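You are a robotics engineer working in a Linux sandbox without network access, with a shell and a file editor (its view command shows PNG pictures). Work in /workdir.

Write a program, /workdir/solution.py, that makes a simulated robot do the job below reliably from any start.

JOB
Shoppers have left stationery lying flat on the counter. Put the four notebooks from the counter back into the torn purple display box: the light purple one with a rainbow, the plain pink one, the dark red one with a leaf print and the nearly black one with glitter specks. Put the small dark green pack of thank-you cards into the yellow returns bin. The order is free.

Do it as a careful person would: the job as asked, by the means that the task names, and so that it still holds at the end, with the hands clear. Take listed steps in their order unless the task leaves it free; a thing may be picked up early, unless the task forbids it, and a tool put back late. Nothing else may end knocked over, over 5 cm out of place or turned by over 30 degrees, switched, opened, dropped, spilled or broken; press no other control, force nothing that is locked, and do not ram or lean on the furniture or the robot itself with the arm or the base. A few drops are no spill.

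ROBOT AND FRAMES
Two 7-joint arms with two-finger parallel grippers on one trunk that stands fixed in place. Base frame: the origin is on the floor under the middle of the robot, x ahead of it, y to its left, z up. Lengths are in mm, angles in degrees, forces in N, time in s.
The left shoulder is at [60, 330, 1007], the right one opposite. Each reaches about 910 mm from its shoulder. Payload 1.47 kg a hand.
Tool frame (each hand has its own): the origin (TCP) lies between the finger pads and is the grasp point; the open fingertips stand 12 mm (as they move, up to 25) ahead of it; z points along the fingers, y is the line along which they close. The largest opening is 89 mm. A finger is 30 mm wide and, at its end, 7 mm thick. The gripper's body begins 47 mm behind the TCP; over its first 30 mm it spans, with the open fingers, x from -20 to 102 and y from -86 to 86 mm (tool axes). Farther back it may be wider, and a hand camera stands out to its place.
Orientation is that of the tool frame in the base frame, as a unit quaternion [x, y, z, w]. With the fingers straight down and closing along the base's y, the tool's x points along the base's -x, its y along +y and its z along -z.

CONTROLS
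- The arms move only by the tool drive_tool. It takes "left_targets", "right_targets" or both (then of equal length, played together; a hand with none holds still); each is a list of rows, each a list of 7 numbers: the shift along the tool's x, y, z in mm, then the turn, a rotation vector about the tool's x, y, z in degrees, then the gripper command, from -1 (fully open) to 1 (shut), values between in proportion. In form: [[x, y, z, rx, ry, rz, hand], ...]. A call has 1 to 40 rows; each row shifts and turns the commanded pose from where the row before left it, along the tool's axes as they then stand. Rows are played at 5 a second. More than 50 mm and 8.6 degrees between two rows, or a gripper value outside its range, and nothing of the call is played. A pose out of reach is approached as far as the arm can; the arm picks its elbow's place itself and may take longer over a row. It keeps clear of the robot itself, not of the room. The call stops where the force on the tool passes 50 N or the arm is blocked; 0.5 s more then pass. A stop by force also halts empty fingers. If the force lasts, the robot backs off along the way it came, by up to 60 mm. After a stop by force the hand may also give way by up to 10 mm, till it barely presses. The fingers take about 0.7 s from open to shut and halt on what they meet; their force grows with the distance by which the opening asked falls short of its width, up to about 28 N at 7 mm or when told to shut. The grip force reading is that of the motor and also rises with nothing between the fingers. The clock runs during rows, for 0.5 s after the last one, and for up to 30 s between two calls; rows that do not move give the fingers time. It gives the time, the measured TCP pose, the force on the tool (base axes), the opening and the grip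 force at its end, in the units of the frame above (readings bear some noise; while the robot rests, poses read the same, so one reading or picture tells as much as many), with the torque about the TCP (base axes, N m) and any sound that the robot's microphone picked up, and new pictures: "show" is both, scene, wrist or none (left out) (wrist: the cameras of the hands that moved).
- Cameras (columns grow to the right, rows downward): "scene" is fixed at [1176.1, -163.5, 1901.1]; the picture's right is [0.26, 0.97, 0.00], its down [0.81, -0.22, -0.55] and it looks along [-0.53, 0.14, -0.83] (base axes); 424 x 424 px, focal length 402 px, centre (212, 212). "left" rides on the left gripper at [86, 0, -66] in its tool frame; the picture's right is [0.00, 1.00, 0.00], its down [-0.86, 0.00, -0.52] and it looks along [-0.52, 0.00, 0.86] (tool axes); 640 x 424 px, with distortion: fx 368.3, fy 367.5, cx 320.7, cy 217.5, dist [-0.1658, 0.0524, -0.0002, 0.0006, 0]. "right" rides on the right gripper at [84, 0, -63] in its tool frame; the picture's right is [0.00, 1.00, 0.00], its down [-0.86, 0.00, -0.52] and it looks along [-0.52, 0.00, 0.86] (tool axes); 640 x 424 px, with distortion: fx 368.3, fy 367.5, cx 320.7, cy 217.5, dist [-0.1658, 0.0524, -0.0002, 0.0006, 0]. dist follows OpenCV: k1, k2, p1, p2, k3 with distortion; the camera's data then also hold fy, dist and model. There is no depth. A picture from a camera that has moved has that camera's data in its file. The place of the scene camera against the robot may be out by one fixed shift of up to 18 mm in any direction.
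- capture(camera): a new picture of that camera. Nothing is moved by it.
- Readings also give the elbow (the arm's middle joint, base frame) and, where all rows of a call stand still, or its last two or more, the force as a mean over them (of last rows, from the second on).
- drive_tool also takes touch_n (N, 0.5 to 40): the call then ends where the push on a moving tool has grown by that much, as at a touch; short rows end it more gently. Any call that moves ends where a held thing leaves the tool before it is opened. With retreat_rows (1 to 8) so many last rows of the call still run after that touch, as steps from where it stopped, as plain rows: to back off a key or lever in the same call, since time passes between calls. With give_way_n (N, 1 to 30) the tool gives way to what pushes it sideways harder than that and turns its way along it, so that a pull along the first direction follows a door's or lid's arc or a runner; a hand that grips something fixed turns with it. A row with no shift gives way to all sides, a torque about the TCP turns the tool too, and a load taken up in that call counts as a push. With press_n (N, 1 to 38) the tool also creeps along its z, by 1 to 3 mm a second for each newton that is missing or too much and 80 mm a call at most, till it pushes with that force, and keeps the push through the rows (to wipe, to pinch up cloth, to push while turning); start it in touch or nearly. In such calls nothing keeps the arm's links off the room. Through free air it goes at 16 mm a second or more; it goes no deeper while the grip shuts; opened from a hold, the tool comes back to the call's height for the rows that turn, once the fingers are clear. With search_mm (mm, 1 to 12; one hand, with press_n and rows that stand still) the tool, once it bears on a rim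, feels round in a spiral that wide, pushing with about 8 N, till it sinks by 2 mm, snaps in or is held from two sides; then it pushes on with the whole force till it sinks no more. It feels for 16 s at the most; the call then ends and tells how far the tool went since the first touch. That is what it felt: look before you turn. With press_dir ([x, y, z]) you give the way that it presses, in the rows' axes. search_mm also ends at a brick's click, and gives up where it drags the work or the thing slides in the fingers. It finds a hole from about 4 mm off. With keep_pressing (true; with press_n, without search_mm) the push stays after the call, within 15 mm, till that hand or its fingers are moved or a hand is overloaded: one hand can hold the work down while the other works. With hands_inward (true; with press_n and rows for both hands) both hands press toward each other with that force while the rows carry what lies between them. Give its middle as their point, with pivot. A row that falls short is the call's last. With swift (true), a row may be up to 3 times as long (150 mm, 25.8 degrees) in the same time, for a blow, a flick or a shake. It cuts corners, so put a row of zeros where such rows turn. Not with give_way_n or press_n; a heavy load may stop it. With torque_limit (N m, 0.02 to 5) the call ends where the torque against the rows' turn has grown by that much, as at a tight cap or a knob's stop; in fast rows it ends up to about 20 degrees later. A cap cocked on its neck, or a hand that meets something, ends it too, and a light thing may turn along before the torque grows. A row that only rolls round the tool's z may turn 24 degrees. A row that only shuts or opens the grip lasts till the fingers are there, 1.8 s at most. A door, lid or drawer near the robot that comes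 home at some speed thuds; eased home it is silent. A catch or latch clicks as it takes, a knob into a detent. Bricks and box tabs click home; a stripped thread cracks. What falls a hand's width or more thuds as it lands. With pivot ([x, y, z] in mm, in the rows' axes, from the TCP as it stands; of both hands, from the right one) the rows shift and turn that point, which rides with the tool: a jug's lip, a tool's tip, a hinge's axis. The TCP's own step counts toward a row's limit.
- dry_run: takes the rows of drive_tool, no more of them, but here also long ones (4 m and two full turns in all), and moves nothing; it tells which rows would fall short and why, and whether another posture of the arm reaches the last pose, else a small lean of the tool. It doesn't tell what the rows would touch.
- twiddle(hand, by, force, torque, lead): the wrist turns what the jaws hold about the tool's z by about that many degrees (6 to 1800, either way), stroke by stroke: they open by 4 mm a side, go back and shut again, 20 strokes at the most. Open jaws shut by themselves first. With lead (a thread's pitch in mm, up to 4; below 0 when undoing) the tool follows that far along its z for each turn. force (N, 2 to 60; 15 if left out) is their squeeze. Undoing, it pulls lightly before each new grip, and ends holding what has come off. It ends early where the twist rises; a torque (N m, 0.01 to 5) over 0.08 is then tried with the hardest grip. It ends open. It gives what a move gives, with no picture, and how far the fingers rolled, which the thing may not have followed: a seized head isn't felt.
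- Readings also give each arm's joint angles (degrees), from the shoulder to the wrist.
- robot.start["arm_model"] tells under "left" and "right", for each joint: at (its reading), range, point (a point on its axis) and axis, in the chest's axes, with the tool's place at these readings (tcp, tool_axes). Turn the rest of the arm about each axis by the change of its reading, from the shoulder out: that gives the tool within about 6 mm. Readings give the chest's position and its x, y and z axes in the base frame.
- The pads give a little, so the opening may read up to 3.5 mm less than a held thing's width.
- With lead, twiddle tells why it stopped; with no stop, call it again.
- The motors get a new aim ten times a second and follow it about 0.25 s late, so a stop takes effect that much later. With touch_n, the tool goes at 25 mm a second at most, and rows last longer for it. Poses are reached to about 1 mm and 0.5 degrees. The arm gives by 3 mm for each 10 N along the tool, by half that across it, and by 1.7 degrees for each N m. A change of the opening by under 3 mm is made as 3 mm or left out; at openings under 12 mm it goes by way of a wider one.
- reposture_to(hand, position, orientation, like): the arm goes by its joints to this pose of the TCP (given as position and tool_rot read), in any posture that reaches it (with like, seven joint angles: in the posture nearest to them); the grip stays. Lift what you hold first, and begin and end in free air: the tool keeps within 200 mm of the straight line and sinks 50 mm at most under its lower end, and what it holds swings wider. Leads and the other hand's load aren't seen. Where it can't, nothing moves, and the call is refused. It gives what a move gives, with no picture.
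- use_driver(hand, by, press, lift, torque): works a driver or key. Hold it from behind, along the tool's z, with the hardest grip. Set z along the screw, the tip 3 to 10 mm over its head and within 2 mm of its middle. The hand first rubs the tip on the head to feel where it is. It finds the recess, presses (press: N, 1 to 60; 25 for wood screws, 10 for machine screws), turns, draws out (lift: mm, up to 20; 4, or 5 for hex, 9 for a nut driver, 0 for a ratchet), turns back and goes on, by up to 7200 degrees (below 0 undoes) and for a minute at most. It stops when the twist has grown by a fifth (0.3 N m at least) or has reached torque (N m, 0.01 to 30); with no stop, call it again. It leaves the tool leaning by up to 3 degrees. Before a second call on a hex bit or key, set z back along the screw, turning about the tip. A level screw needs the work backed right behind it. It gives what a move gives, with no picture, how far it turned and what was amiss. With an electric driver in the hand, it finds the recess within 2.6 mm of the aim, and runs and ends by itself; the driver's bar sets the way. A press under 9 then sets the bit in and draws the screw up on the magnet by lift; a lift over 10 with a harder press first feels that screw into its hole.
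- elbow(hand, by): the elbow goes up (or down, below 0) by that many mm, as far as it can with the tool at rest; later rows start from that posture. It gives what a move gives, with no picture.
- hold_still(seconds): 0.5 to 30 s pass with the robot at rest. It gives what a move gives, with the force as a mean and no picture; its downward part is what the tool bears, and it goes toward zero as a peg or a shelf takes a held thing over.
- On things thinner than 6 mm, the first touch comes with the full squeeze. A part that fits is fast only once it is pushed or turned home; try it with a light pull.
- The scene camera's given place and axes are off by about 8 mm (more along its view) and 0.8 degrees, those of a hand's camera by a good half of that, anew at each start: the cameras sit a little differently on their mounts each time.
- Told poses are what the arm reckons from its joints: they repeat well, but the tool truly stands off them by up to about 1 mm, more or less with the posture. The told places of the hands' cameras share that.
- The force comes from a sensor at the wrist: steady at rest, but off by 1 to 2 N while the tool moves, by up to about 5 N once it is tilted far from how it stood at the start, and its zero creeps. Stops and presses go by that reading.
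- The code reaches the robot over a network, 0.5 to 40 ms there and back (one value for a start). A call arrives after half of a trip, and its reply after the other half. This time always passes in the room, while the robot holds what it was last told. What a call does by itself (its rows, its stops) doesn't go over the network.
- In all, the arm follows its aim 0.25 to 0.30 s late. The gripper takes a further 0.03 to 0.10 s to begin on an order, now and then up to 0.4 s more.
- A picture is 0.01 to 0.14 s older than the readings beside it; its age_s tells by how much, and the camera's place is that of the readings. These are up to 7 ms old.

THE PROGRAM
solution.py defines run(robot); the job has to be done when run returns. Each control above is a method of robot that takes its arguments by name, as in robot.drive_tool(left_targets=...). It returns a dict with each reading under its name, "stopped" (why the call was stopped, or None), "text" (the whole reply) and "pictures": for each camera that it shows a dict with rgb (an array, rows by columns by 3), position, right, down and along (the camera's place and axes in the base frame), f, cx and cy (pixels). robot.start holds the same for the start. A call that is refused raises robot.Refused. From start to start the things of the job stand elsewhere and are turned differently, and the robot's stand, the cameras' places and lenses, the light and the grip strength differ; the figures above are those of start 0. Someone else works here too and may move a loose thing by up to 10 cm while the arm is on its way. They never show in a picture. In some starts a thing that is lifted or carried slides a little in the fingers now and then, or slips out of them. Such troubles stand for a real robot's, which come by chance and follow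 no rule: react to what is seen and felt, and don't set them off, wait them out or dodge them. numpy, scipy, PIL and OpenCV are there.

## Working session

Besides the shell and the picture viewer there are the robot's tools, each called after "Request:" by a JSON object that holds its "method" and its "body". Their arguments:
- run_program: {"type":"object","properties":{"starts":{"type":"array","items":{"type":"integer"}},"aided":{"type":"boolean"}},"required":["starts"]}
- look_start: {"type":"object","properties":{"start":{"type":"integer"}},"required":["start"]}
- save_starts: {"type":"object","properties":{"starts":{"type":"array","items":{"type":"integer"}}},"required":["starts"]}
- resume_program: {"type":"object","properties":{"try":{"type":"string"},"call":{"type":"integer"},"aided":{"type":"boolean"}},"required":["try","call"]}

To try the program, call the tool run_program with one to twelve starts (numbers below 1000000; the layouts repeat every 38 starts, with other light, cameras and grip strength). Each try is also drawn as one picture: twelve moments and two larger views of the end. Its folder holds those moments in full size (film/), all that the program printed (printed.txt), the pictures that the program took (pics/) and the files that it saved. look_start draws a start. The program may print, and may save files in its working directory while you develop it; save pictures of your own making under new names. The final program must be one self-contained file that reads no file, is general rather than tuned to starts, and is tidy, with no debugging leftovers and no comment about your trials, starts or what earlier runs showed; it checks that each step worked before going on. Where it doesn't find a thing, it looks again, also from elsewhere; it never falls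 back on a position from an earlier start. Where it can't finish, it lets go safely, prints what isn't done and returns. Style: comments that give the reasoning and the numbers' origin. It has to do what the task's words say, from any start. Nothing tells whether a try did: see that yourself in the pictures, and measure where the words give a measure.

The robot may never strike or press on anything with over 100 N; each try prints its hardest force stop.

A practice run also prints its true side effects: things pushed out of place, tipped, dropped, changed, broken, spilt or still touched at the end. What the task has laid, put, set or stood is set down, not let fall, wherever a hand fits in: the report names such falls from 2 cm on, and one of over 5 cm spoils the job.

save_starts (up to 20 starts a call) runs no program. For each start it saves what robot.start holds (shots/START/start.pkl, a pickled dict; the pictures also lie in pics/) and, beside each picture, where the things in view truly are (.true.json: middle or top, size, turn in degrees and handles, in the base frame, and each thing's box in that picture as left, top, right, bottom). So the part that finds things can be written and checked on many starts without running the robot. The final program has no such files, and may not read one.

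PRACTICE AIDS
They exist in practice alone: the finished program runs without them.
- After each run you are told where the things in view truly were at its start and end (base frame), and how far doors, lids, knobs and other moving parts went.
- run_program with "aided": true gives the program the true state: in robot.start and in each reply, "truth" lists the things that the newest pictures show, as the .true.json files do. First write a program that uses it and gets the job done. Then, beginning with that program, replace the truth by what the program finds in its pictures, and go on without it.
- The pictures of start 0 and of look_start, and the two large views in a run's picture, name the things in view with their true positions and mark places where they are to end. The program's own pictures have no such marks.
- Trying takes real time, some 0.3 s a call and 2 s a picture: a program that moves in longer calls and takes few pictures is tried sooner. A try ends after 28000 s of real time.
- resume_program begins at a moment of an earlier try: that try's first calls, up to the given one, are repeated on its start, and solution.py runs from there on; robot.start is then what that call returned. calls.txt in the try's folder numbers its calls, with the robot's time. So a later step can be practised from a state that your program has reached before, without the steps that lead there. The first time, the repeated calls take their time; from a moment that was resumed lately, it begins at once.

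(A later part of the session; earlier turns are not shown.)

View /workdir/tmp/a.png

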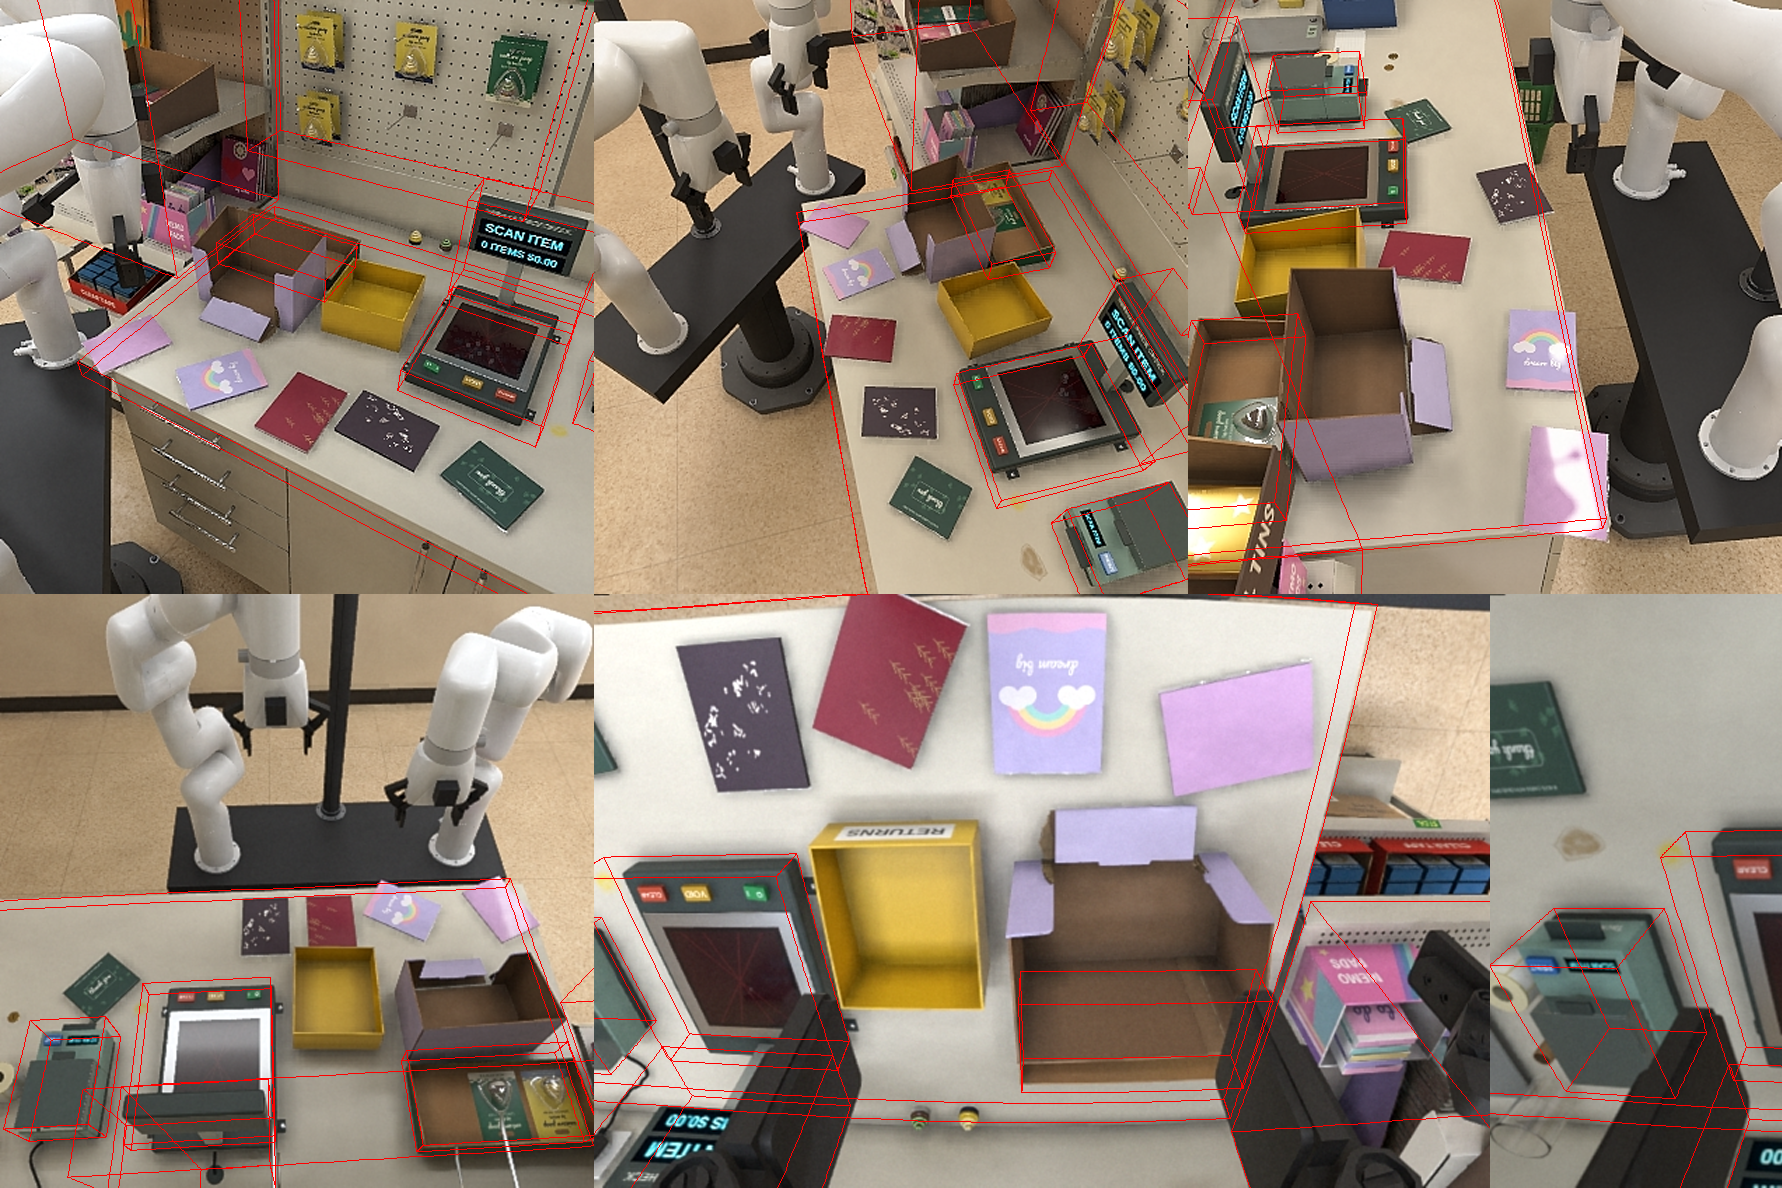

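```bash
cd /workdir && ls -la . src exp && cat src/a_base.py
```

```text
.:
total 60
drwxr-xr-x  9 agent agent  4096 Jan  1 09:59 .
drwxr-xr-x 22 root  root   4096 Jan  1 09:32 ..
drwxr-xr-x  2 agent agent  4096 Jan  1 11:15 exp
-rw-r--r--  1 agent agent   620 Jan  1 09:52 mont.py
drwxr-xr-x  2 agent agent  4096 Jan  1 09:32 pics
drwxr-xr-x  6 agent agent  4096 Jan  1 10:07 runs
drwxr-xr-x 42 agent agent  4096 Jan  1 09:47 shots
-rw-r--r--  1 agent agent 13387 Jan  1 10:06 solution.py
drwxr-xr-x  2 agent agent  4096 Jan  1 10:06 src
drwxr-xr-x  3 agent agent  4096 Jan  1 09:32 start0
drwxr-xr-x  2 agent agent  4096 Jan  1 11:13 tmp
-rw-r--r--  1 agent agent  2299 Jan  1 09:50 tools.py

exp:
total 32
drwxr-xr-x 2 agent agent 4096 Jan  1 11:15 .
drwxr-xr-x 9 agent agent 4096 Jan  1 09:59 ..
-rw-r--r-- 1 agent agent 1707 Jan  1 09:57 col.py
-rw-r--r-- 1 agent agent 1131 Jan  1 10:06 ktest.py
-rw-r--r-- 1 agent agent 1952 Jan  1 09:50 lib.py
-rw-r--r-- 1 agent agent 1318 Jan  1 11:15 room.py
-rw-r--r-- 1 agent agent  581 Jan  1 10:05 vmap.py
-rw-r--r-- 1 agent agent 2097 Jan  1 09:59 vtest.py

src:
total 40
drwxr-xr-x 2 agent agent  4096 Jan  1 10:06 .
drwxr-xr-x 9 agent agent  4096 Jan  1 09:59 ..
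-rw-r--r-- 1 agent agent  4034 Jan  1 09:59 a_base.py
-rw-r--r-- 1 agent agent 16822 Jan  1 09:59 b_vision.py
-rw-r--r-- 1 agent agent  4276 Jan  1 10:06 c_kin.py
"""Tidy a shop counter: four notebooks into their display box, a card pack into the returns bin.

Each of the five things is wider than the jaws open, so each is handled the way a person takes
a card off a table: slid by its cover till one end overhangs the counter's front edge, and
pinched there by its faces. A notebook is then stood in the box, leaning on a side wall; the
pack is laid flat in the bin. Every step starts from a fresh picture and is checked afterwards.

Lengths are in mm, angles in degrees, forces in N. A "place" is (x, y, yaw) on the counter.
"""
import itertools
from dataclasses import dataclass

import cv2
import numpy as np
from scipy import ndimage
from scipy.spatial.transform import Rotation

HANDS = ("left", "right")
UP = np.array([0.0, 0.0, 1.0])
TOP = 860.0  # height of the counter top


@dataclass(frozen=True)
class Flat:
    """A thing to put away. Its own x runs along its length."""
    name: str
    colour: str
    length: float
    width: float
    thick: float
    home: str


FLATS = (
    Flat("rainbow notebook", "lilac", 152, 108, 7, "box"),
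    Flat("pink notebook", "pink", 152, 108, 7, "box"),
    Flat("leaf notebook", "red", 152, 108, 7, "box"),
    Flat("glitter notebook", "plum", 152, 108, 7, "box"),
    Flat("card pack", "green", 125, 105, 9.5, "bin"),
)

# The display box, measured from pictures. Its own x points from the torn front to the back
# wall; the side walls slope down to the front, where only a strip is left on either side.
BOX_X, BOX_Y = 77.0, 128.0  # half sizes, outside
BOX_BACK, BOX_FRONT = 167.0, 141.0  # heights
BOX_GAP = 85.0  # half width of the torn opening
FLAP_REACH, FLAP_HIGH = 140.0, 27.0  # the torn flap lies on the counter before the opening
# The returns bin; its own x runs along its length.
BIN_X, BIN_Y, BIN_HIGH = 100.0, 85.0, 85.0
WALL = 3.0  # thickness of the walls and floors of both


class Trouble(Exception):
    """A step did not go as planned; the job carries on from a fresh look."""


# ---------------------------------------------------------------------------------- geometry

def unit(v):
    v = np.asarray(v, float)
    return v / np.linalg.norm(v)


def turn(axis, angle):
    return Rotation.from_rotvec(unit(axis) * np.radians(angle)).as_matrix()


def heading(yaw):
    return np.array([np.cos(np.radians(yaw)), np.sin(np.radians(yaw)), 0.0])


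def bearing(v):
    return np.degrees(np.arctan2(v[1], v[0]))


def wrap(angle, period=360.0):
    return (angle + period / 2) % period - period / 2


def axes(z, x):
    """The tool orientation with the fingers along z and the camera toward x."""
    z = unit(z)
    x = unit(x - z * np.dot(x, z))
    return np.column_stack([x, np.cross(z, x), z])


def from_place(place, points):
    """Points given in a place's own frame, in the base frame; a height is left as it is."""
    out = np.array(points, float)
    c, s = np.cos(np.radians(place[2])), np.sin(np.radians(place[2]))
    x, y = out[..., 0].copy(), out[..., 1].copy()
    out[..., 0], out[..., 1] = place[0] + c * x - s * y, place[1] + s * x + c * y
    return out


def into_place(place, points):
    out = np.array(points, float)
    out[..., :2] -= place[:2]
    return from_place((0, 0, -place[2]), out)


def lattice(*ranges):
    return np.stack(np.meshgrid(*ranges, indexing="ij"), -1).reshape(-1, len(ranges))


def ramp(value, zero, one):
    return np.clip((value - zero) / (one - zero), 0, 1)


def climb(score, start, steps, rounds):
    """Pattern search for the highest score; the steps are halved each round."""
    best, top = np.array(start, float), score(np.array(start, float))
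    steps = np.array(steps, float)
    for _ in range(rounds):
        for _ in range(25):
            before = top
            for move in np.concatenate([np.diag(steps), -np.diag(steps)]):
                value = score(best + move)
                if value > top:
                    best, top = best + move, value
            if top == before:
                break
        steps /= 2
    return best, top
```

```bash
cd /workdir && cat src/b_vision.py
```

```text
# ------------------------------------------------------------------------------------ vision

class View:
    """One picture, with its colours taken relative to the counter top's."""

    def __init__(self, picture, hiding=(), counter=None):
        """hiding: point sets whose hulls block the view, such as the robot's own parts."""
        self.cam = picture
        self.eye = np.asarray(picture["position"], float)
        self.basis = np.array([picture[k] for k in ("right", "down", "along")], float)
        self.on_hand = "dist" in picture
        rgb = cv2.GaussianBlur(picture["rgb"].astype(np.float32), (0, 0), 0.7)
        self.shape = rgb.shape[:2]
        self.seen = np.ones(self.shape, np.float32)
        for points in hiding:
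            self.hide(points)
        logs = np.log(rgb + 4)
        logs -= self.counter_colour(logs, counter)
        self.colours = self.classify(logs[..., 1], logs[..., 0] - logs[..., 1],
                                     logs[..., 2] - logs[..., 1])

    def counter_colour(self, logs, counter):
        """The counter is the largest bright and nearly neutral surface; the floor is warmer."""
        pixels = logs[::3, ::3][self.seen[::3, ::3] > 0]
        if counter is not None:
            strip = lattice(np.arange(10, 260, 8), np.arange(-1300, -10, 8), [TOP])
            values, seen = self.sample(logs, from_place(counter, strip))
            if seen.sum() > 150:
                pixels = values[seen > 0.99]
        warmth = pixels[:, 0] - pixels[:, 2]
        magenta = (pixels[:, 0] + pixels[:, 2]) / 2 - pixels[:, 1]
        plain = ((warmth > -0.15) & (warmth < 0.4) & (magenta > -0.11) & (magenta < 0.04)
                 & (pixels[:, 1] > np.percentile(pixels[:, 1], 95) - 0.4))
        if plain.sum() < 30:
            return np.median(pixels, axis=0)
        pixels, warmth = pixels[plain], warmth[plain]
        counts, edges = np.histogram(warmth, np.arange(-0.15, 0.41, 0.01))
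        counts = ndimage.gaussian_filter1d(counts.astype(float), 2)
        mode = edges[np.argmax(counts * np.exp(-3 * np.maximum(edges[:-1], 0.1)))]
        return np.median(pixels[abs(warmth - mode) < 0.05], axis=0)

    @staticmethod
    def classify(light, red, blue):
        """How well each pixel fits each colour, 0 to 1, from log brightness and log ratios to
        green. The ramps lie between the values measured for the things and their neighbours."""
        magenta = (red + blue) / 2
        pastel = ramp(magenta, 0.02, 0.09) * ramp(blue, 0.02, 0.1) * ramp(light, -0.7, -0.5)
        return {
            "counter": ramp(np.hypot(red, blue), 0.15, 0.06) * ramp(light, -0.45, -0.2),
            "lilac": pastel,
            "pink": pastel * ramp(red, 0.02, 0.1),
            "red": ramp(red - blue, 0.08, 0.3) * ramp(blue, -0.04, 0.05) * ramp(light, -0.1, -0.4),
            "plum": (ramp(light, -0.2, -0.6) * ramp(magenta, 0.03, 0.08)
                     * ramp(red - blue, 0.2, 0.08) * ramp(light, -1.9, -1.5)),
            "green": ramp(red, -0.06, -0.16) * ramp(light, -0.1, -0.4) * ramp(blue, -0.3, -0.18),
            "box outside": ramp(blue, 0.04, 0.14) * ramp(red - blue, -0.02, -0.08)
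                           * ramp(magenta, 0.03, 0.08) * ramp(light, -1.4, -1.1),
            "box inside": (ramp(red, 0.08, 0.18) * ramp(blue, 0.0, -0.1) * ramp(blue, -0.75, -0.55)
                           * ramp(light, -0.35, -0.6)),
            "bin": ramp(blue, -0.45, -0.75) * ramp(red, 0.55, 0.4) * ramp(red, -0.05, 0.03),
            "pinkness": red - 0.4 * blue,
        }

    def project(self, points):
        """Pixel positions; points behind the camera or far outside the lens go off the picture."""
        local = (np.asarray(points, float) - self.eye) @ self.basis.T
        depth = np.maximum(local[..., 2], 1.0)
        x, y = local[..., 0] / depth, local[..., 1] / depth
        if self.on_hand:
            k1, k2 = self.cam["dist"][:2]  # the tangential terms are below half a pixel
            r2 = np.minimum(x * x + y * y, 2.0)
            x, y = x * (1 + k1 * r2 + k2 * r2 * r2), y * (1 + k1 * r2 + k2 * r2 * r2)
        uv = np.stack([self.cam["cx"] + self.cam["f"] * x,
                       self.cam["cy"] + self.cam.get("fy", self.cam["f"]) * y], -1)
        uv[local[..., 2] < 1] = -8000
        return np.clip(uv, -8000, 8000)

    def sample(self, image, points):
        """The image's values at these points of the room, and whether each is in sight."""
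        uv = self.project(points).astype(np.float32)
        shape = uv.shape[:-1]
        count = int(np.prod(shape))
        uv = np.resize(uv, (count // 1024 + 1, 1024, 2))  # remap limits the length of a side
        values = cv2.remap(image, uv, None, cv2.INTER_LINEAR).reshape(-1, *image.shape[2:])
        seen = cv2.remap(self.seen, uv, None, cv2.INTER_LINEAR).ravel()
        return values[:count].reshape(shape + image.shape[2:]), seen[:count].reshape(shape)

    def hide(self, points):
        points = np.asarray(points, float)
        points = points[(points - self.eye) @ self.basis[2] > 5]
        if len(points) > 2:
            cv2.fillConvexPoly(self.seen, cv2.convexHull(self.project(points).astype(np.int32)), 0)


def edge_support(views, points, inward, width):
    """Per row of points along a line, how many have counter on the inner side only."""
    total = 0
    for view in views:
        inner, seen_in = view.sample(view.colours["counter"], points + inward * width)
        outer, seen_out = view.sample(view.colours["counter"], points - inward * width)
        weight = 1.0 if view.on_hand else 0.3  # the scene camera is coarser and less well placed
        total = total + weight * ((inner - outer) * seen_in * seen_out).sum(-1)
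    return total


def find_counter(views):
    """The place of the counter's front left corner: x runs into the counter, y to the left."""
    def front(offsets, yaw, width, pitch):
        points = lattice(offsets, np.arange(-1100, 700, pitch), [TOP]).reshape(len(offsets), -1, 3)
        return edge_support(views, from_place((0, 0, yaw), points), heading(yaw), width)

    offsets = np.arange(100, 600, 10.0)
    yaws = np.arange(-75, 76, 3.0)
    table = np.array([front(offsets, yaw, 20, 15) for yaw in yaws])
    i, j = np.unravel_index(np.argmax(table), table.shape)
    (offset, yaw), support = climb(
        lambda p: sum(front([p[0]], p[1], w, 5)[0] for w in (2, 4, 7, 12)) / 4,
        (offsets[j], yaws[i]), (8, 1.6), 5)
    ends = np.arange(-400, 900, 2.0)
    points = lattice(offset + np.arange(5, 380, 5), ends, [TOP]).reshape(-1, len(ends), 3)
    points = from_place((0, 0, yaw), points.transpose(1, 0, 2))
    side = sum(edge_support(views, points, heading(yaw - 90), w) for w in (3, 7, 14)) / 3
    if support * 5 < 150 or side.max() * 5 < 40:  # mm of each edge seen
        return None
    return np.array([*from_place((0, 0, yaw), (offset, ends[np.argmax(side)])), yaw])


def front_edge(view, counter, near):
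    """How far the front edge beside a point lies from where it is expected, in this picture."""
    along = into_place(counter, near[:2])[1] + np.arange(-220, 220, 3.0)
    shifts = np.arange(-16, 16.1, 0.5)
    points = lattice(shifts, along[along < -5], [TOP]).reshape(len(shifts), -1, 3)
    support = sum(edge_support([view], from_place(counter, points), heading(counter[2]), w)
                  for w in (1, 2, 4)) / 3
    return shifts[np.argmax(support)] if support.max() * 3 > 25 else None


def flat_fit(view, flat, place, bands, lift=0.0):
    """Per side, how clearly the cover's colour ends there; and the share of it that is seen."""
    half = np.array([flat.length, flat.width]) / 2
    normals = np.array([[1, 0], [0, 1], [-1, 0], [0, -1]])
    along = np.linspace(-0.92, 0.92, 24)[None, :, None] * normals[:, None, ::-1]
    rim = (normals[:, None] + along) * half
    shifts = np.outer([-1, 1], bands)[:, :, None, None, None] * normals[:, None]
    points = rim + shifts
    points = np.concatenate([points, np.full_like(points[..., :1], TOP + flat.thick + lift)], -1)
    values, seen = view.sample(view.colours[flat.colour], from_place(place, points))
    seen = seen[0] * seen[1]
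    return ((values[0] - values[1]) * seen).mean((0, 2)), seen.mean((0, 2))


def flat_cover(view, flat, place):
    """The share of the visible cover that has the thing's colour, and the visible share."""
    points = lattice(np.linspace(-0.45, 0.45, 14) * flat.length,
                     np.linspace(-0.45, 0.45, 10) * flat.width, [TOP + flat.thick])
    points = from_place(place, points)
    values, seen = view.sample(view.colours[flat.colour], points)
    tinted = values * seen > 0.5
    if flat.colour in ("lilac", "pink") and tinted.sum() > 5:
        pinkness = np.median(view.sample(view.colours["pinkness"], points)[0][tinted])
        if (pinkness > 0.015) != (flat.colour == "pink"):
            return 0.0, seen.mean()
    return (values * seen).sum() / max(seen.sum(), 1), seen.mean()


def find_flat(views, flat, counter, near=None, radius=170):
    """The place of a thing lying on the counter and the quality of the fit (0 to 1), or None."""
    pitch = 5.0
    if near is None:
        xs, ys = np.arange(-120, 620, pitch), np.arange(-1400, 120, pitch)
    else:
        centre = into_place(counter, near[:2])
        xs, ys = (c + np.arange(-radius - 100, radius + 100, pitch) for c in centre)
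    grid = from_place(counter, lattice(xs, ys, [TOP + flat.thick])).reshape(len(xs), len(ys), 3)
    tint, weight = 0, 0
    for view in views:
        values, seen = view.sample(view.colours[flat.colour], grid)
        tint, weight = tint + values * seen, weight + seen
    tint = (tint / np.maximum(weight, 1)).astype(np.float32)

    # Coarse: a rectangle of the cover's colour with other colours all round it.
    cells = lattice(*[np.arange(-23, 24) * pitch] * 2)
    yaws = np.arange(0, 180, 10.0)
    scores = []
    for yaw in yaws:
        out = (abs(into_place(np.array([0, 0, yaw]), cells)) - (flat.length / 2, flat.width / 2)).max(1)
        inner, ring = out < 0, (out >= 0) & (out < 20)
        kernel = (inner / inner.sum() - ring / ring.sum()).reshape(47, 47).astype(np.float32)
        scores.append(cv2.filter2D(tint, -1, kernel, borderType=cv2.BORDER_CONSTANT))
    best_yaw, best = np.argmax(scores, 0), np.max(scores, 0)
    best[(xs < -15)[:, None] | (ys > 15)[None]] = 0  # a thing's middle lies over the counter
    peaks = np.argwhere((best == ndimage.maximum_filter(best, 13)) & (best > 0.2))

    # Fine: the four sides, in each picture on its own since each camera errs differently.
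    found = []
    for i, j in sorted(peaks, key=lambda p: -best[p[0], p[1]])[:4]:
        for view in views:
            place = np.array([*grid[i, j, :2], counter[2] + yaws[best_yaw[i, j]]])
            if flat_cover(view, flat, place)[1] < 0.3:
                continue
            for bands, steps in (((3, 7, 12), (6, 6, 5)), ((1, 2, 4), (1.6, 1.6, 1.2))):
                place, _ = climb(lambda p: flat_fit(view, flat, p, bands)[0].sum(), place, steps, 3)
            sides, _ = flat_fit(view, flat, place, (3, 5))
            fixed = min(max(sides[0], sides[2]), max(sides[1], sides[3]))  # needs two adjacent sides
            if flat_cover(view, flat, place)[0] > 0.4 and fixed > 0.25:
                found.append((sides.mean() * (1.0 if view.on_hand else 0.75), place))
    if not found:
        return None
    quality, place = max(found, key=lambda f: f[0])
    return (place, quality) if quality > 0.28 else None


def container_faces(kind):
    """Each face as (corners, colour on the side from which they run anticlockwise, other side)."""
    def wall(a, b, high_a, high_b):
        return [(*a, 0), (*b, 0), (*b, high_b), (*a, high_a)]

    x, y = (BOX_X, BOX_Y) if kind == "box" else (BIN_X, BIN_Y)
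    floor = [(-x, -y, WALL), (-x, y, WALL), (x, y, WALL), (x, -y, WALL)]
    if kind == "bin":
        ring = [(x, -y), (x, y), (-x, y), (-x, -y), (x, -y)]
        faces = [(f, "bin", "bin") for f in
                 [floor] + [wall(a, b, BIN_HIGH, BIN_HIGH) for a, b in zip(ring, ring[1:])]]
    else:
        flap = [(-FLAP_REACH, 76, 3), (-FLAP_REACH, -76, 3), (-x - 9, -76, FLAP_HIGH), (-x - 9, 76, FLAP_HIGH)]
        faces = [(f, "box outside", "box inside") for f in (
            floor, flap,
            wall((x, -y), (x, y), BOX_BACK, BOX_BACK),
            wall((x, y), (-x, y), BOX_BACK, BOX_FRONT),
            wall((-x, -y), (x, -y), BOX_FRONT, BOX_BACK),
            wall((-x, y), (-x, BOX_GAP), BOX_FRONT, BOX_FRONT),
            wall((-x, -BOX_GAP), (-x, -y), BOX_FRONT, BOX_FRONT))]
    return np.array([f[0] for f in faces], float) + UP * TOP, [f[1:] for f in faces]


class ContainerFit:
    """Scores places of the box or the bin by drawing it and comparing colours pixel by pixel."""

    def __init__(self, view, kind, scale):
        self.view, self.scale = view, scale
        corners, self.paints = container_faces(kind)
        self.normals = np.cross(corners[:, 1] - corners[:, 0], corners[:, 2] - corners[:, 1])
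        self.middles = corners.mean(1)
        ahead = np.roll(corners, -1, 1)  # points along the sides too: the lens bends them
        self.outlines = np.stack([corners + (ahead - corners) * t for t in (0, 1 / 3, 2 / 3)], 2)
        self.outlines = self.outlines.reshape(len(corners), -1, 3)
        self.names = sorted({paint for pair in self.paints for paint in pair})

        def shrink(image):
            return cv2.resize(image, None, fx=1 / scale, fy=1 / scale, interpolation=cv2.INTER_AREA)

        self.seen = shrink(view.seen)
        self.gain = np.array([0 * self.seen] + [shrink((view.colours[name] - 0.4) * view.seen)
                                                for name in self.names])

    def draw(self, place):
        sight = into_place(place, self.view.eye) - self.middles
        outside = (sight * self.normals).sum(1) > 0
        uv = (self.view.project(from_place(place, self.outlines)) + 0.5) / self.scale - 0.5
        labels = np.zeros(self.seen.shape, np.uint8)
        if uv.min() > -1000:
            for i in np.argsort(outside, kind="stable"):  # outer faces hide inner ones
                label = 1 + self.names.index(self.paints[i][0 if outside[i] else 1])
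                cv2.fillPoly(labels, [np.round(uv[i] * 8).astype(np.int32)], label, shift=3)
        return labels

    def score(self, place):
        labels = self.draw(place)
        return sum(cv2.sumElems(cv2.bitwise_and(gain, gain, mask=(labels == i).view(np.uint8)))[0]
                   for i, gain in enumerate(self.gain) if i)

    def match(self, place):
        """The share of the drawn pixels that have the right colour, and their number."""
        area = self.seen[self.draw(place) > 0].sum()
        return self.score(place) / max(area, 1) + 0.4, area * self.scale ** 2


def find_container(views, kind, counter, near=None):
    """The place of the box or the bin, or None."""
    coarse = [ContainerFit(view, kind, 4) for view in views]
    if near is None:
        spots = from_place(counter, lattice(np.arange(100, 700, 25), np.arange(-1000, 0, 25)))
        yaws = counter[2] + np.arange(0, 360 if kind == "box" else 180, 30)
    else:
        spots = near[:2] + lattice(*[np.arange(-120, 121, 30)] * 2)
        yaws = near[2] + np.array([-25, 0, 25])
    # Only spots where a cloud of points inside the container shows its colours are drawn.
    cloud = lattice([-60, -20, 20, 60], [-60, -20, 20, 60], TOP + np.array([10, 40, 70]))
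    points = np.c_[spots, np.zeros(len(spots))][:, None] + cloud
    votes = 0
    for fit in coarse:
        values, seen = fit.view.sample(sum(fit.view.colours[name] for name in fit.names), points)
        votes = votes + ((values - 0.3) * seen).sum(1)
    starts = [np.array([*spot, yaw]) for spot in spots[np.argsort(-votes)[:25]] for yaw in yaws]
    if near is not None:
        starts.append(near)

    def total(fits):
        return lambda place: sum(fit.score(place) for fit in fits)

    starts = sorted(starts, key=total(coarse), reverse=True)[:6]
    place, _ = max((climb(total(coarse), s, (16, 16, 8), 3) for s in starts), key=lambda r: r[1])
    fine = [ContainerFit(view, kind, 1) for view in views]
    clear = [fit for fit in fine if fit.view.on_hand and fit.match(place)[1] > 5000] or fine
    place, _ = climb(total(clear), place, (4, 4, 2), 3)
    shares, areas = np.array([fit.match(place) for fit in fine]).T
    return place if areas.sum() > 1500 and shares @ areas / areas.sum() > 0.55 else None


def container_hulls(kind, place):
    """Point sets whose hulls cover the container in a picture."""
    corners, _ = container_faces(kind)
    parts = [corners] if kind == "bin" else [corners[2:], corners[:2]]
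    return [from_place(place, part.reshape(-1, 3) * (1.04, 1.03, 1)) for part in parts]
```

```bash
cd /workdir && cat src/c_kin.py && cat exp/lib.py && cat exp/vtest.py && cat tools.py && cat mont.py
```

```text
# -------------------------------------------------------------------------------- kinematics

def skew(v):
    return np.array([[0, -v[2], v[1]], [v[2], 0, -v[0]], [-v[1], v[0], 0]])


class Arm:
    """Forward and inverse kinematics of one arm, for many postures at once (rows of q)."""

    def __init__(self, model, chest):
        self.at = np.array(model["at"], float)
        self.low, self.high = np.array(model["range"], float).T
        self.points = np.array(model["point"], float) + chest
        self.axes = np.array([unit(a) for a in model["axis"]])
        self.tcp = np.array(model["tcp"], float) + chest
        self.tool = Rotation.from_matrix(np.array(model["tool_axes"]).T).as_matrix()
        self.shoulder = self.points[1]

        # Spheres that cover the links: (link, centre, radius). The housings of the shoulder,
        # elbow and wrist stand out sideways along their joints' axes.
        _, shoulder, upper, elbow, _, wrist, flange = self.points
        forearm = elbow + (wrist - elbow) - self.axes[4] * np.dot(wrist - elbow, self.axes[4])
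        spheres = [(2, shoulder + (upper - shoulder) * t, 60) for t in (0.3, 0.55, 0.8)]
        spheres += [(4, forearm + (wrist - forearm) * t, 52) for t in (0, 0.2, 0.4, 0.6, 0.8)]
        for side in (-1, 1):
            spheres += [(1, shoulder + side * 55 * self.axes[1], 62),
                        (3, elbow + side * 45 * self.axes[3], 58),
                        (4, wrist + side * 45 * self.axes[5], 48)]
        spheres += [(5, flange - self.tool[:, 2] * d, 46) for d in (10, 55, 100)]
        self.links, self.centres, self.radii = (np.array(column) for column in zip(*spheres))

    def frames(self, q):
        """The motion (rotation, shift) of each link since the model's own posture."""
        angles = np.radians(np.atleast_2d(q) - self.at)
        rot, shift = np.tile(np.eye(3), (len(angles), 1, 1)), np.zeros((len(angles), 3))
        rots, shifts = [], []
        for angle, axis, point in zip(angles.T, self.axes, self.points):
            k = skew(axis)
            moved = rot @ (np.eye(3) + np.sin(angle)[:, None, None] * k
                           + (1 - np.cos(angle))[:, None, None] * (k @ k))
            rot, shift = moved, shift + rot @ point - moved @ point
            rots.append(rot)
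            shifts.append(shift)
        return np.stack(rots, 1), np.stack(shifts, 1)

    def pose(self, q):
        rots, shifts = self.frames(q)
        return rots[:, 6] @ self.tcp + shifts[:, 6], rots[:, 6] @ self.tool

    def spheres(self, q):
        rots, shifts = self.frames(q)
        return np.einsum("nkij,kj->nki", rots[:, self.links], self.centres) + shifts[:, self.links]

    def solve(self, q, position, rotation, rounds):
        """Damped least squares from q. Returns the postures and what they miss by, in mm."""
        lever = 200.0  # mm of position that a radian of orientation counts for
        q = np.array(q, float)
        middle, half = (self.high + self.low) / 2, (self.high - self.low) / 2
        for i in range(rounds + 1):
            rots, shifts = self.frames(q)
            tcp = rots[:, 6] @ self.tcp + shifts[:, 6]
            twist = Rotation.from_matrix(rotation @ (rots[:, 6] @ self.tool).transpose(0, 2, 1))
            error = np.concatenate([position - tcp, twist.as_rotvec() * lever], 1)
            if i == rounds:
                return q, np.linalg.norm(error, axis=1)
            joint_axes = np.einsum("nkij,kj->nki", rots, self.axes)
            joints = np.einsum("nkij,kj->nki", rots, self.points) + shifts
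            jac = np.concatenate([np.cross(joint_axes, tcp[:, None] - joints), joint_axes * lever], 2)
            jac = jac.transpose(0, 2, 1)
            inverse = np.linalg.solve(jac @ jac.transpose(0, 2, 1) + 60 * np.eye(6), jac).transpose(0, 2, 1)
            # The spare seventh freedom is spent on keeping the joints off their stops.
            drift = -0.12 * ((q - middle) / half) ** 9 * (i < rounds - 1)
            error = error - np.einsum("nij,nj->ni", jac, drift)
            step = np.degrees(drift + np.einsum("nij,nj->ni", inverse, error))
            step *= np.minimum(1, 25 / np.maximum(abs(step).max(1, keepdims=True), 1e-9))
            q = np.clip(q + step, self.low + 2, self.high - 2)


import numpy as np, cv2, time
from scipy.spatial.transform import Rotation as Rot
def unit(v): v=np.array(v,float); return v/np.linalg.norm(v)
def frame(z,x):
    z=unit(z); x=unit(np.array(x,float)-z*np.dot(x,z)); return np.column_stack([x,np.cross(z,x),z])
def rotv(v): return Rot.from_rotvec(np.radians(v)).as_matrix()
class Bot:
    def __init__(s,robot):
        s.r=robot; s.last=robot.start; s.g={'left':-1,'right':-1}; s.truth={}; s.note(robot.start)
    def note(s,rep):
        if 'left_position' in rep: s.last=rep
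        for t in rep.get('truth',[]) or []: s.truth[t['name']]=t
        return rep
    def pose(s,h): return np.array(s.last[h+'_position']),Rot.from_quat(s.last[h+'_tool_rot']).as_matrix()
    def rows(s,h,poses,g=None,step=40,turn=7):
        p,R=s.pose(h); out=[]
        if g is not None: s.g[h]=g
        for p1,R1 in poses:
            p1=np.array(p1,float); R1=R if R1 is None else R1
            w=Rot.from_matrix(R.T@R1).as_rotvec(degrees=True)
            n=max(1,int(np.ceil(max(np.linalg.norm(p1-p)/step,np.linalg.norm(w)/turn))))
            d=(p1-p)/n
            for i in range(n):
                out.append([*map(float,R.T@d),*map(float,w/n),float(s.g[h])]); R=R@rotv(w/n)
            p=p1
        return out
    def move(s,h,p,R=None,g=None,step=40,turn=7,quiet=False,**k):
        rows=s.rows(h,[(p,R)],g,step,turn)
        t=time.time()
        for i in range(0,len(rows),40):
            rep=s.note(s.r.drive_tool(**{h+'_targets':rows[i:i+40]},**k))
            if rep['stopped']: break
        if not quiet: s.show(h,'move %d rows %.1fs'%(len(rows),time.time()-t))
        return rep
    def show(s,h,tag=''):
        r=s.last; print(tag,'| t',r['clock'],'p',r[h+'_position'],'F',r[h+'_force'],'T',r[h+'_torque'],'gap',r[h+'_finger_gap'],r[h+'_grip_force'],'q',r[h+'_joint angles'],'stop',r['stopped'])
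    def cap(s,c): return s.note(s.r.capture(camera=c))['pictures'][c]
DOWN=frame([0,0,-1],[-1,0,0])
import sys,time; sys.path.insert(0,'/workdir')
from tools import load,save
exec(open('src/a_base.py').read()+open('src/b_vision.py').read())
np.set_printoptions(precision=1,suppress=True,linewidth=200)
TN={'rainbow notebook':'rainbow notebook','pink notebook':'plain notebook','leaf notebook':'leaf notebook','glitter notebook':'glitter notebook','card pack':'small thank-you card pack'}
def fingers(st,h):
    p=np.array(st[h+'_position']);R=Rotation.from_quat(st[h+'_tool_rot']).as_matrix()
    return [p+lattice([-18,18],[s*42,s*56],[-30,15])@R.T for s in(1,-1)]+[p+lattice([-18,18],[s*42,s*88],[-50,-20])@R.T for s in(1,-1)]
import pickle
out={}
for s in ([int(a) for a in sys.argv[1:]] or range(40)):
    st,tr=load(s); t0=time.time()
    hid=fingers(st,'left')+fingers(st,'right')
    views=[View(st['pictures'][c],hid) for c in ('left','right','scene')]
    C=find_counter(views); t1=time.time()
    if C is None: print(s,'no counter'); continue
    views=[View(st['pictures'][c],hid,C) for c in ('left','right','scene')]
    box=find_container(views,'box',C); t2=time.time()
    if box is not None:
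        for v in views:
            for h in container_hulls('box',box): pass
    bin_=find_container(views,'bin',C); t3=time.time()
    tb=tr['torn display box']; tbp=np.array(tb.get('top',tb.get('centre'))[:2])
    line=f"{s} C {C} boxC {into_place(C,tbp)} box "+('NONE' if box is None else f"{box[:2]-tbp} {wrap(box[2]-tb['yaw']-90):.0f}")
    tb=tr['returns bin']
    line+=' bin '+('NONE' if bin_ is None else f"{bin_[:2]-tb['centre'][:2]} {wrap(bin_[2]-tb['yaw']-90,180):.0f}")
    for k,p in (('box',box),('bin',bin_)):
        if p is not None:
            for v in views:
                for h in container_hulls(k,p): v.hide(h)
    for f in FLATS:
        r=find_flat(views,f,C); t=tr[TN[f.name]]
        line+=' |'+f.name[:4]+(' NONE' if r is None else f" {r[0][0]-t['centre'][0]:.0f},{r[0][1]-t['centre'][1]:.0f},{wrap(r[0][2]-t['yaw']-(90 if f.home=='box' else 0),180):.0f} q{r[1]:.2f}")
    print(line,f't {t1-t0:.1f} {t2-t1:.1f} {t3-t2:.1f} {time.time()-t3:.1f}',flush=True)
import pickle, json, numpy as np, cv2
def load(s):
    st=pickle.load(open(f'/workdir/shots/{s}/start.pkl','rb'))
    tr={}
    for c in ['scene','left','right']:
        for t in json.load(open(f'/workdir/shots/{s}/pics/000_{c}.true.json'))['things']:
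            tr.setdefault(t['name'],t)
    return st,tr
def save(p,im): cv2.imwrite(p,cv2.cvtColor(im,cv2.COLOR_RGB2BGR))
def project(cam,P):
    d=np.asarray(P,float)-cam['position']
    z=d@cam['along']; x=d@cam['right']/z; y=d@cam['down']/z
    r2=x*x+y*y
    ok=(z>10)&(r2<1.9)
    if 'dist' in cam:
        k1,k2,p1,p2,k3=cam['dist']; g=1+k1*r2+k2*r2**2+k3*r2**3
        x,y=x*g+2*p1*x*y+p2*(r2+2*x*x), y*g+p1*(r2+2*y*y)+2*p2*x*y
    u=cam['cx']+cam['f']*x; v=cam['cy']+cam.get('fy',cam['f'])*y
    return np.stack([np.where(ok,u,-1e4),np.where(ok,v,-1e4)],-1)
def ray(cam,uv):
    uv=np.atleast_2d(np.array(uv,float))
    K=np.array([[cam['f'],0,cam['cx']],[0,cam.get('fy',cam['f']),cam['cy']],[0,0,1]])
    n=cv2.undistortPointsIter(uv[:,None],K,np.array(cam.get('dist',np.zeros(5)),float),None,None,(3,50,1e-9))[:,0]
    return n[:,:1]*cam['right']+n[:,1:]*cam['down']+cam['along']
def onplane(cam,uv,z):
    r=ray(cam,uv); return cam['position']+r*((z-cam['position'][2])/r[:,2:])
def tri(obs):
    A=np.zeros((3,3));b=np.zeros(3)
    for cam,uv in obs:
        r=ray(cam,uv)[0]; r/=np.linalg.norm(r); M=np.eye(3)-np.outer(r,r); A+=M; b+=M@cam['position']
    return np.linalg.solve(A,b)
def top(cam,z,x0,x1,y0,y1,res=1.5,grid=True):
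    xs=np.arange(x1,x0,-res); ys=np.arange(y1,y0,-res)
    X,Y=np.meshgrid(xs,ys,indexing='ij')
    uv=project(cam,np.stack([X,Y,X*0+z],-1)).astype(np.float32)
    im=cv2.remap(cam['rgb'],uv[...,0],uv[...,1],cv2.INTER_LINEAR)
    if grid:
        for x in range(int(np.ceil(x0/100))*100,x1,100):
            r=int((x1-x)/res); im[min(r,len(xs)-1),::3]=(0,0,255); cv2.putText(im,str(x),(0,r),0,0.4,(255,0,0),1)
        for y in range(int(np.ceil(y0/100))*100,y1,100):
            c=int((y1-y)/res); im[::3,min(c,len(ys)-1)]=(0,0,255); cv2.putText(im,str(y),(c,10),0,0.4,(255,0,0),1)
    return im
def loadpic(path):
    import json
    c=json.load(open(path[:-4]+'.json'))
    c={k:(np.array(v) if isinstance(v,list) else v) for k,v in c.items()}
    c['rgb']=cv2.imread(path)[...,::-1].copy(); return c
import sys,cv2,numpy as np,os
# mont.py out cols scale files...
out,cols,sc=sys.argv[1],int(sys.argv[2]),float(sys.argv[3]); ims=[]
for f in sys.argv[4:]:
    im=cv2.imread(f); im=cv2.resize(im,None,fx=sc,fy=sc,interpolation=cv2.INTER_AREA if sc<1 else cv2.INTER_CUBIC)
    cv2.putText(im,os.path.basename(f)[:-4],(3,14),0,0.5,(0,0,255),1); ims.append(im)
H=max(i.shape[0] for i in ims);W=max(i.shape[1] for i in ims)
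ims=[cv2.copyMakeBorder(i,0,H-i.shape[0],0,W-i.shape[1],0) for i in ims]
while len(ims)%cols: ims.append(ims[0]*0)
cv2.imwrite(out,np.vstack([np.hstack(ims[i:i+cols]) for i in range(0,len(ims),cols)]))
```

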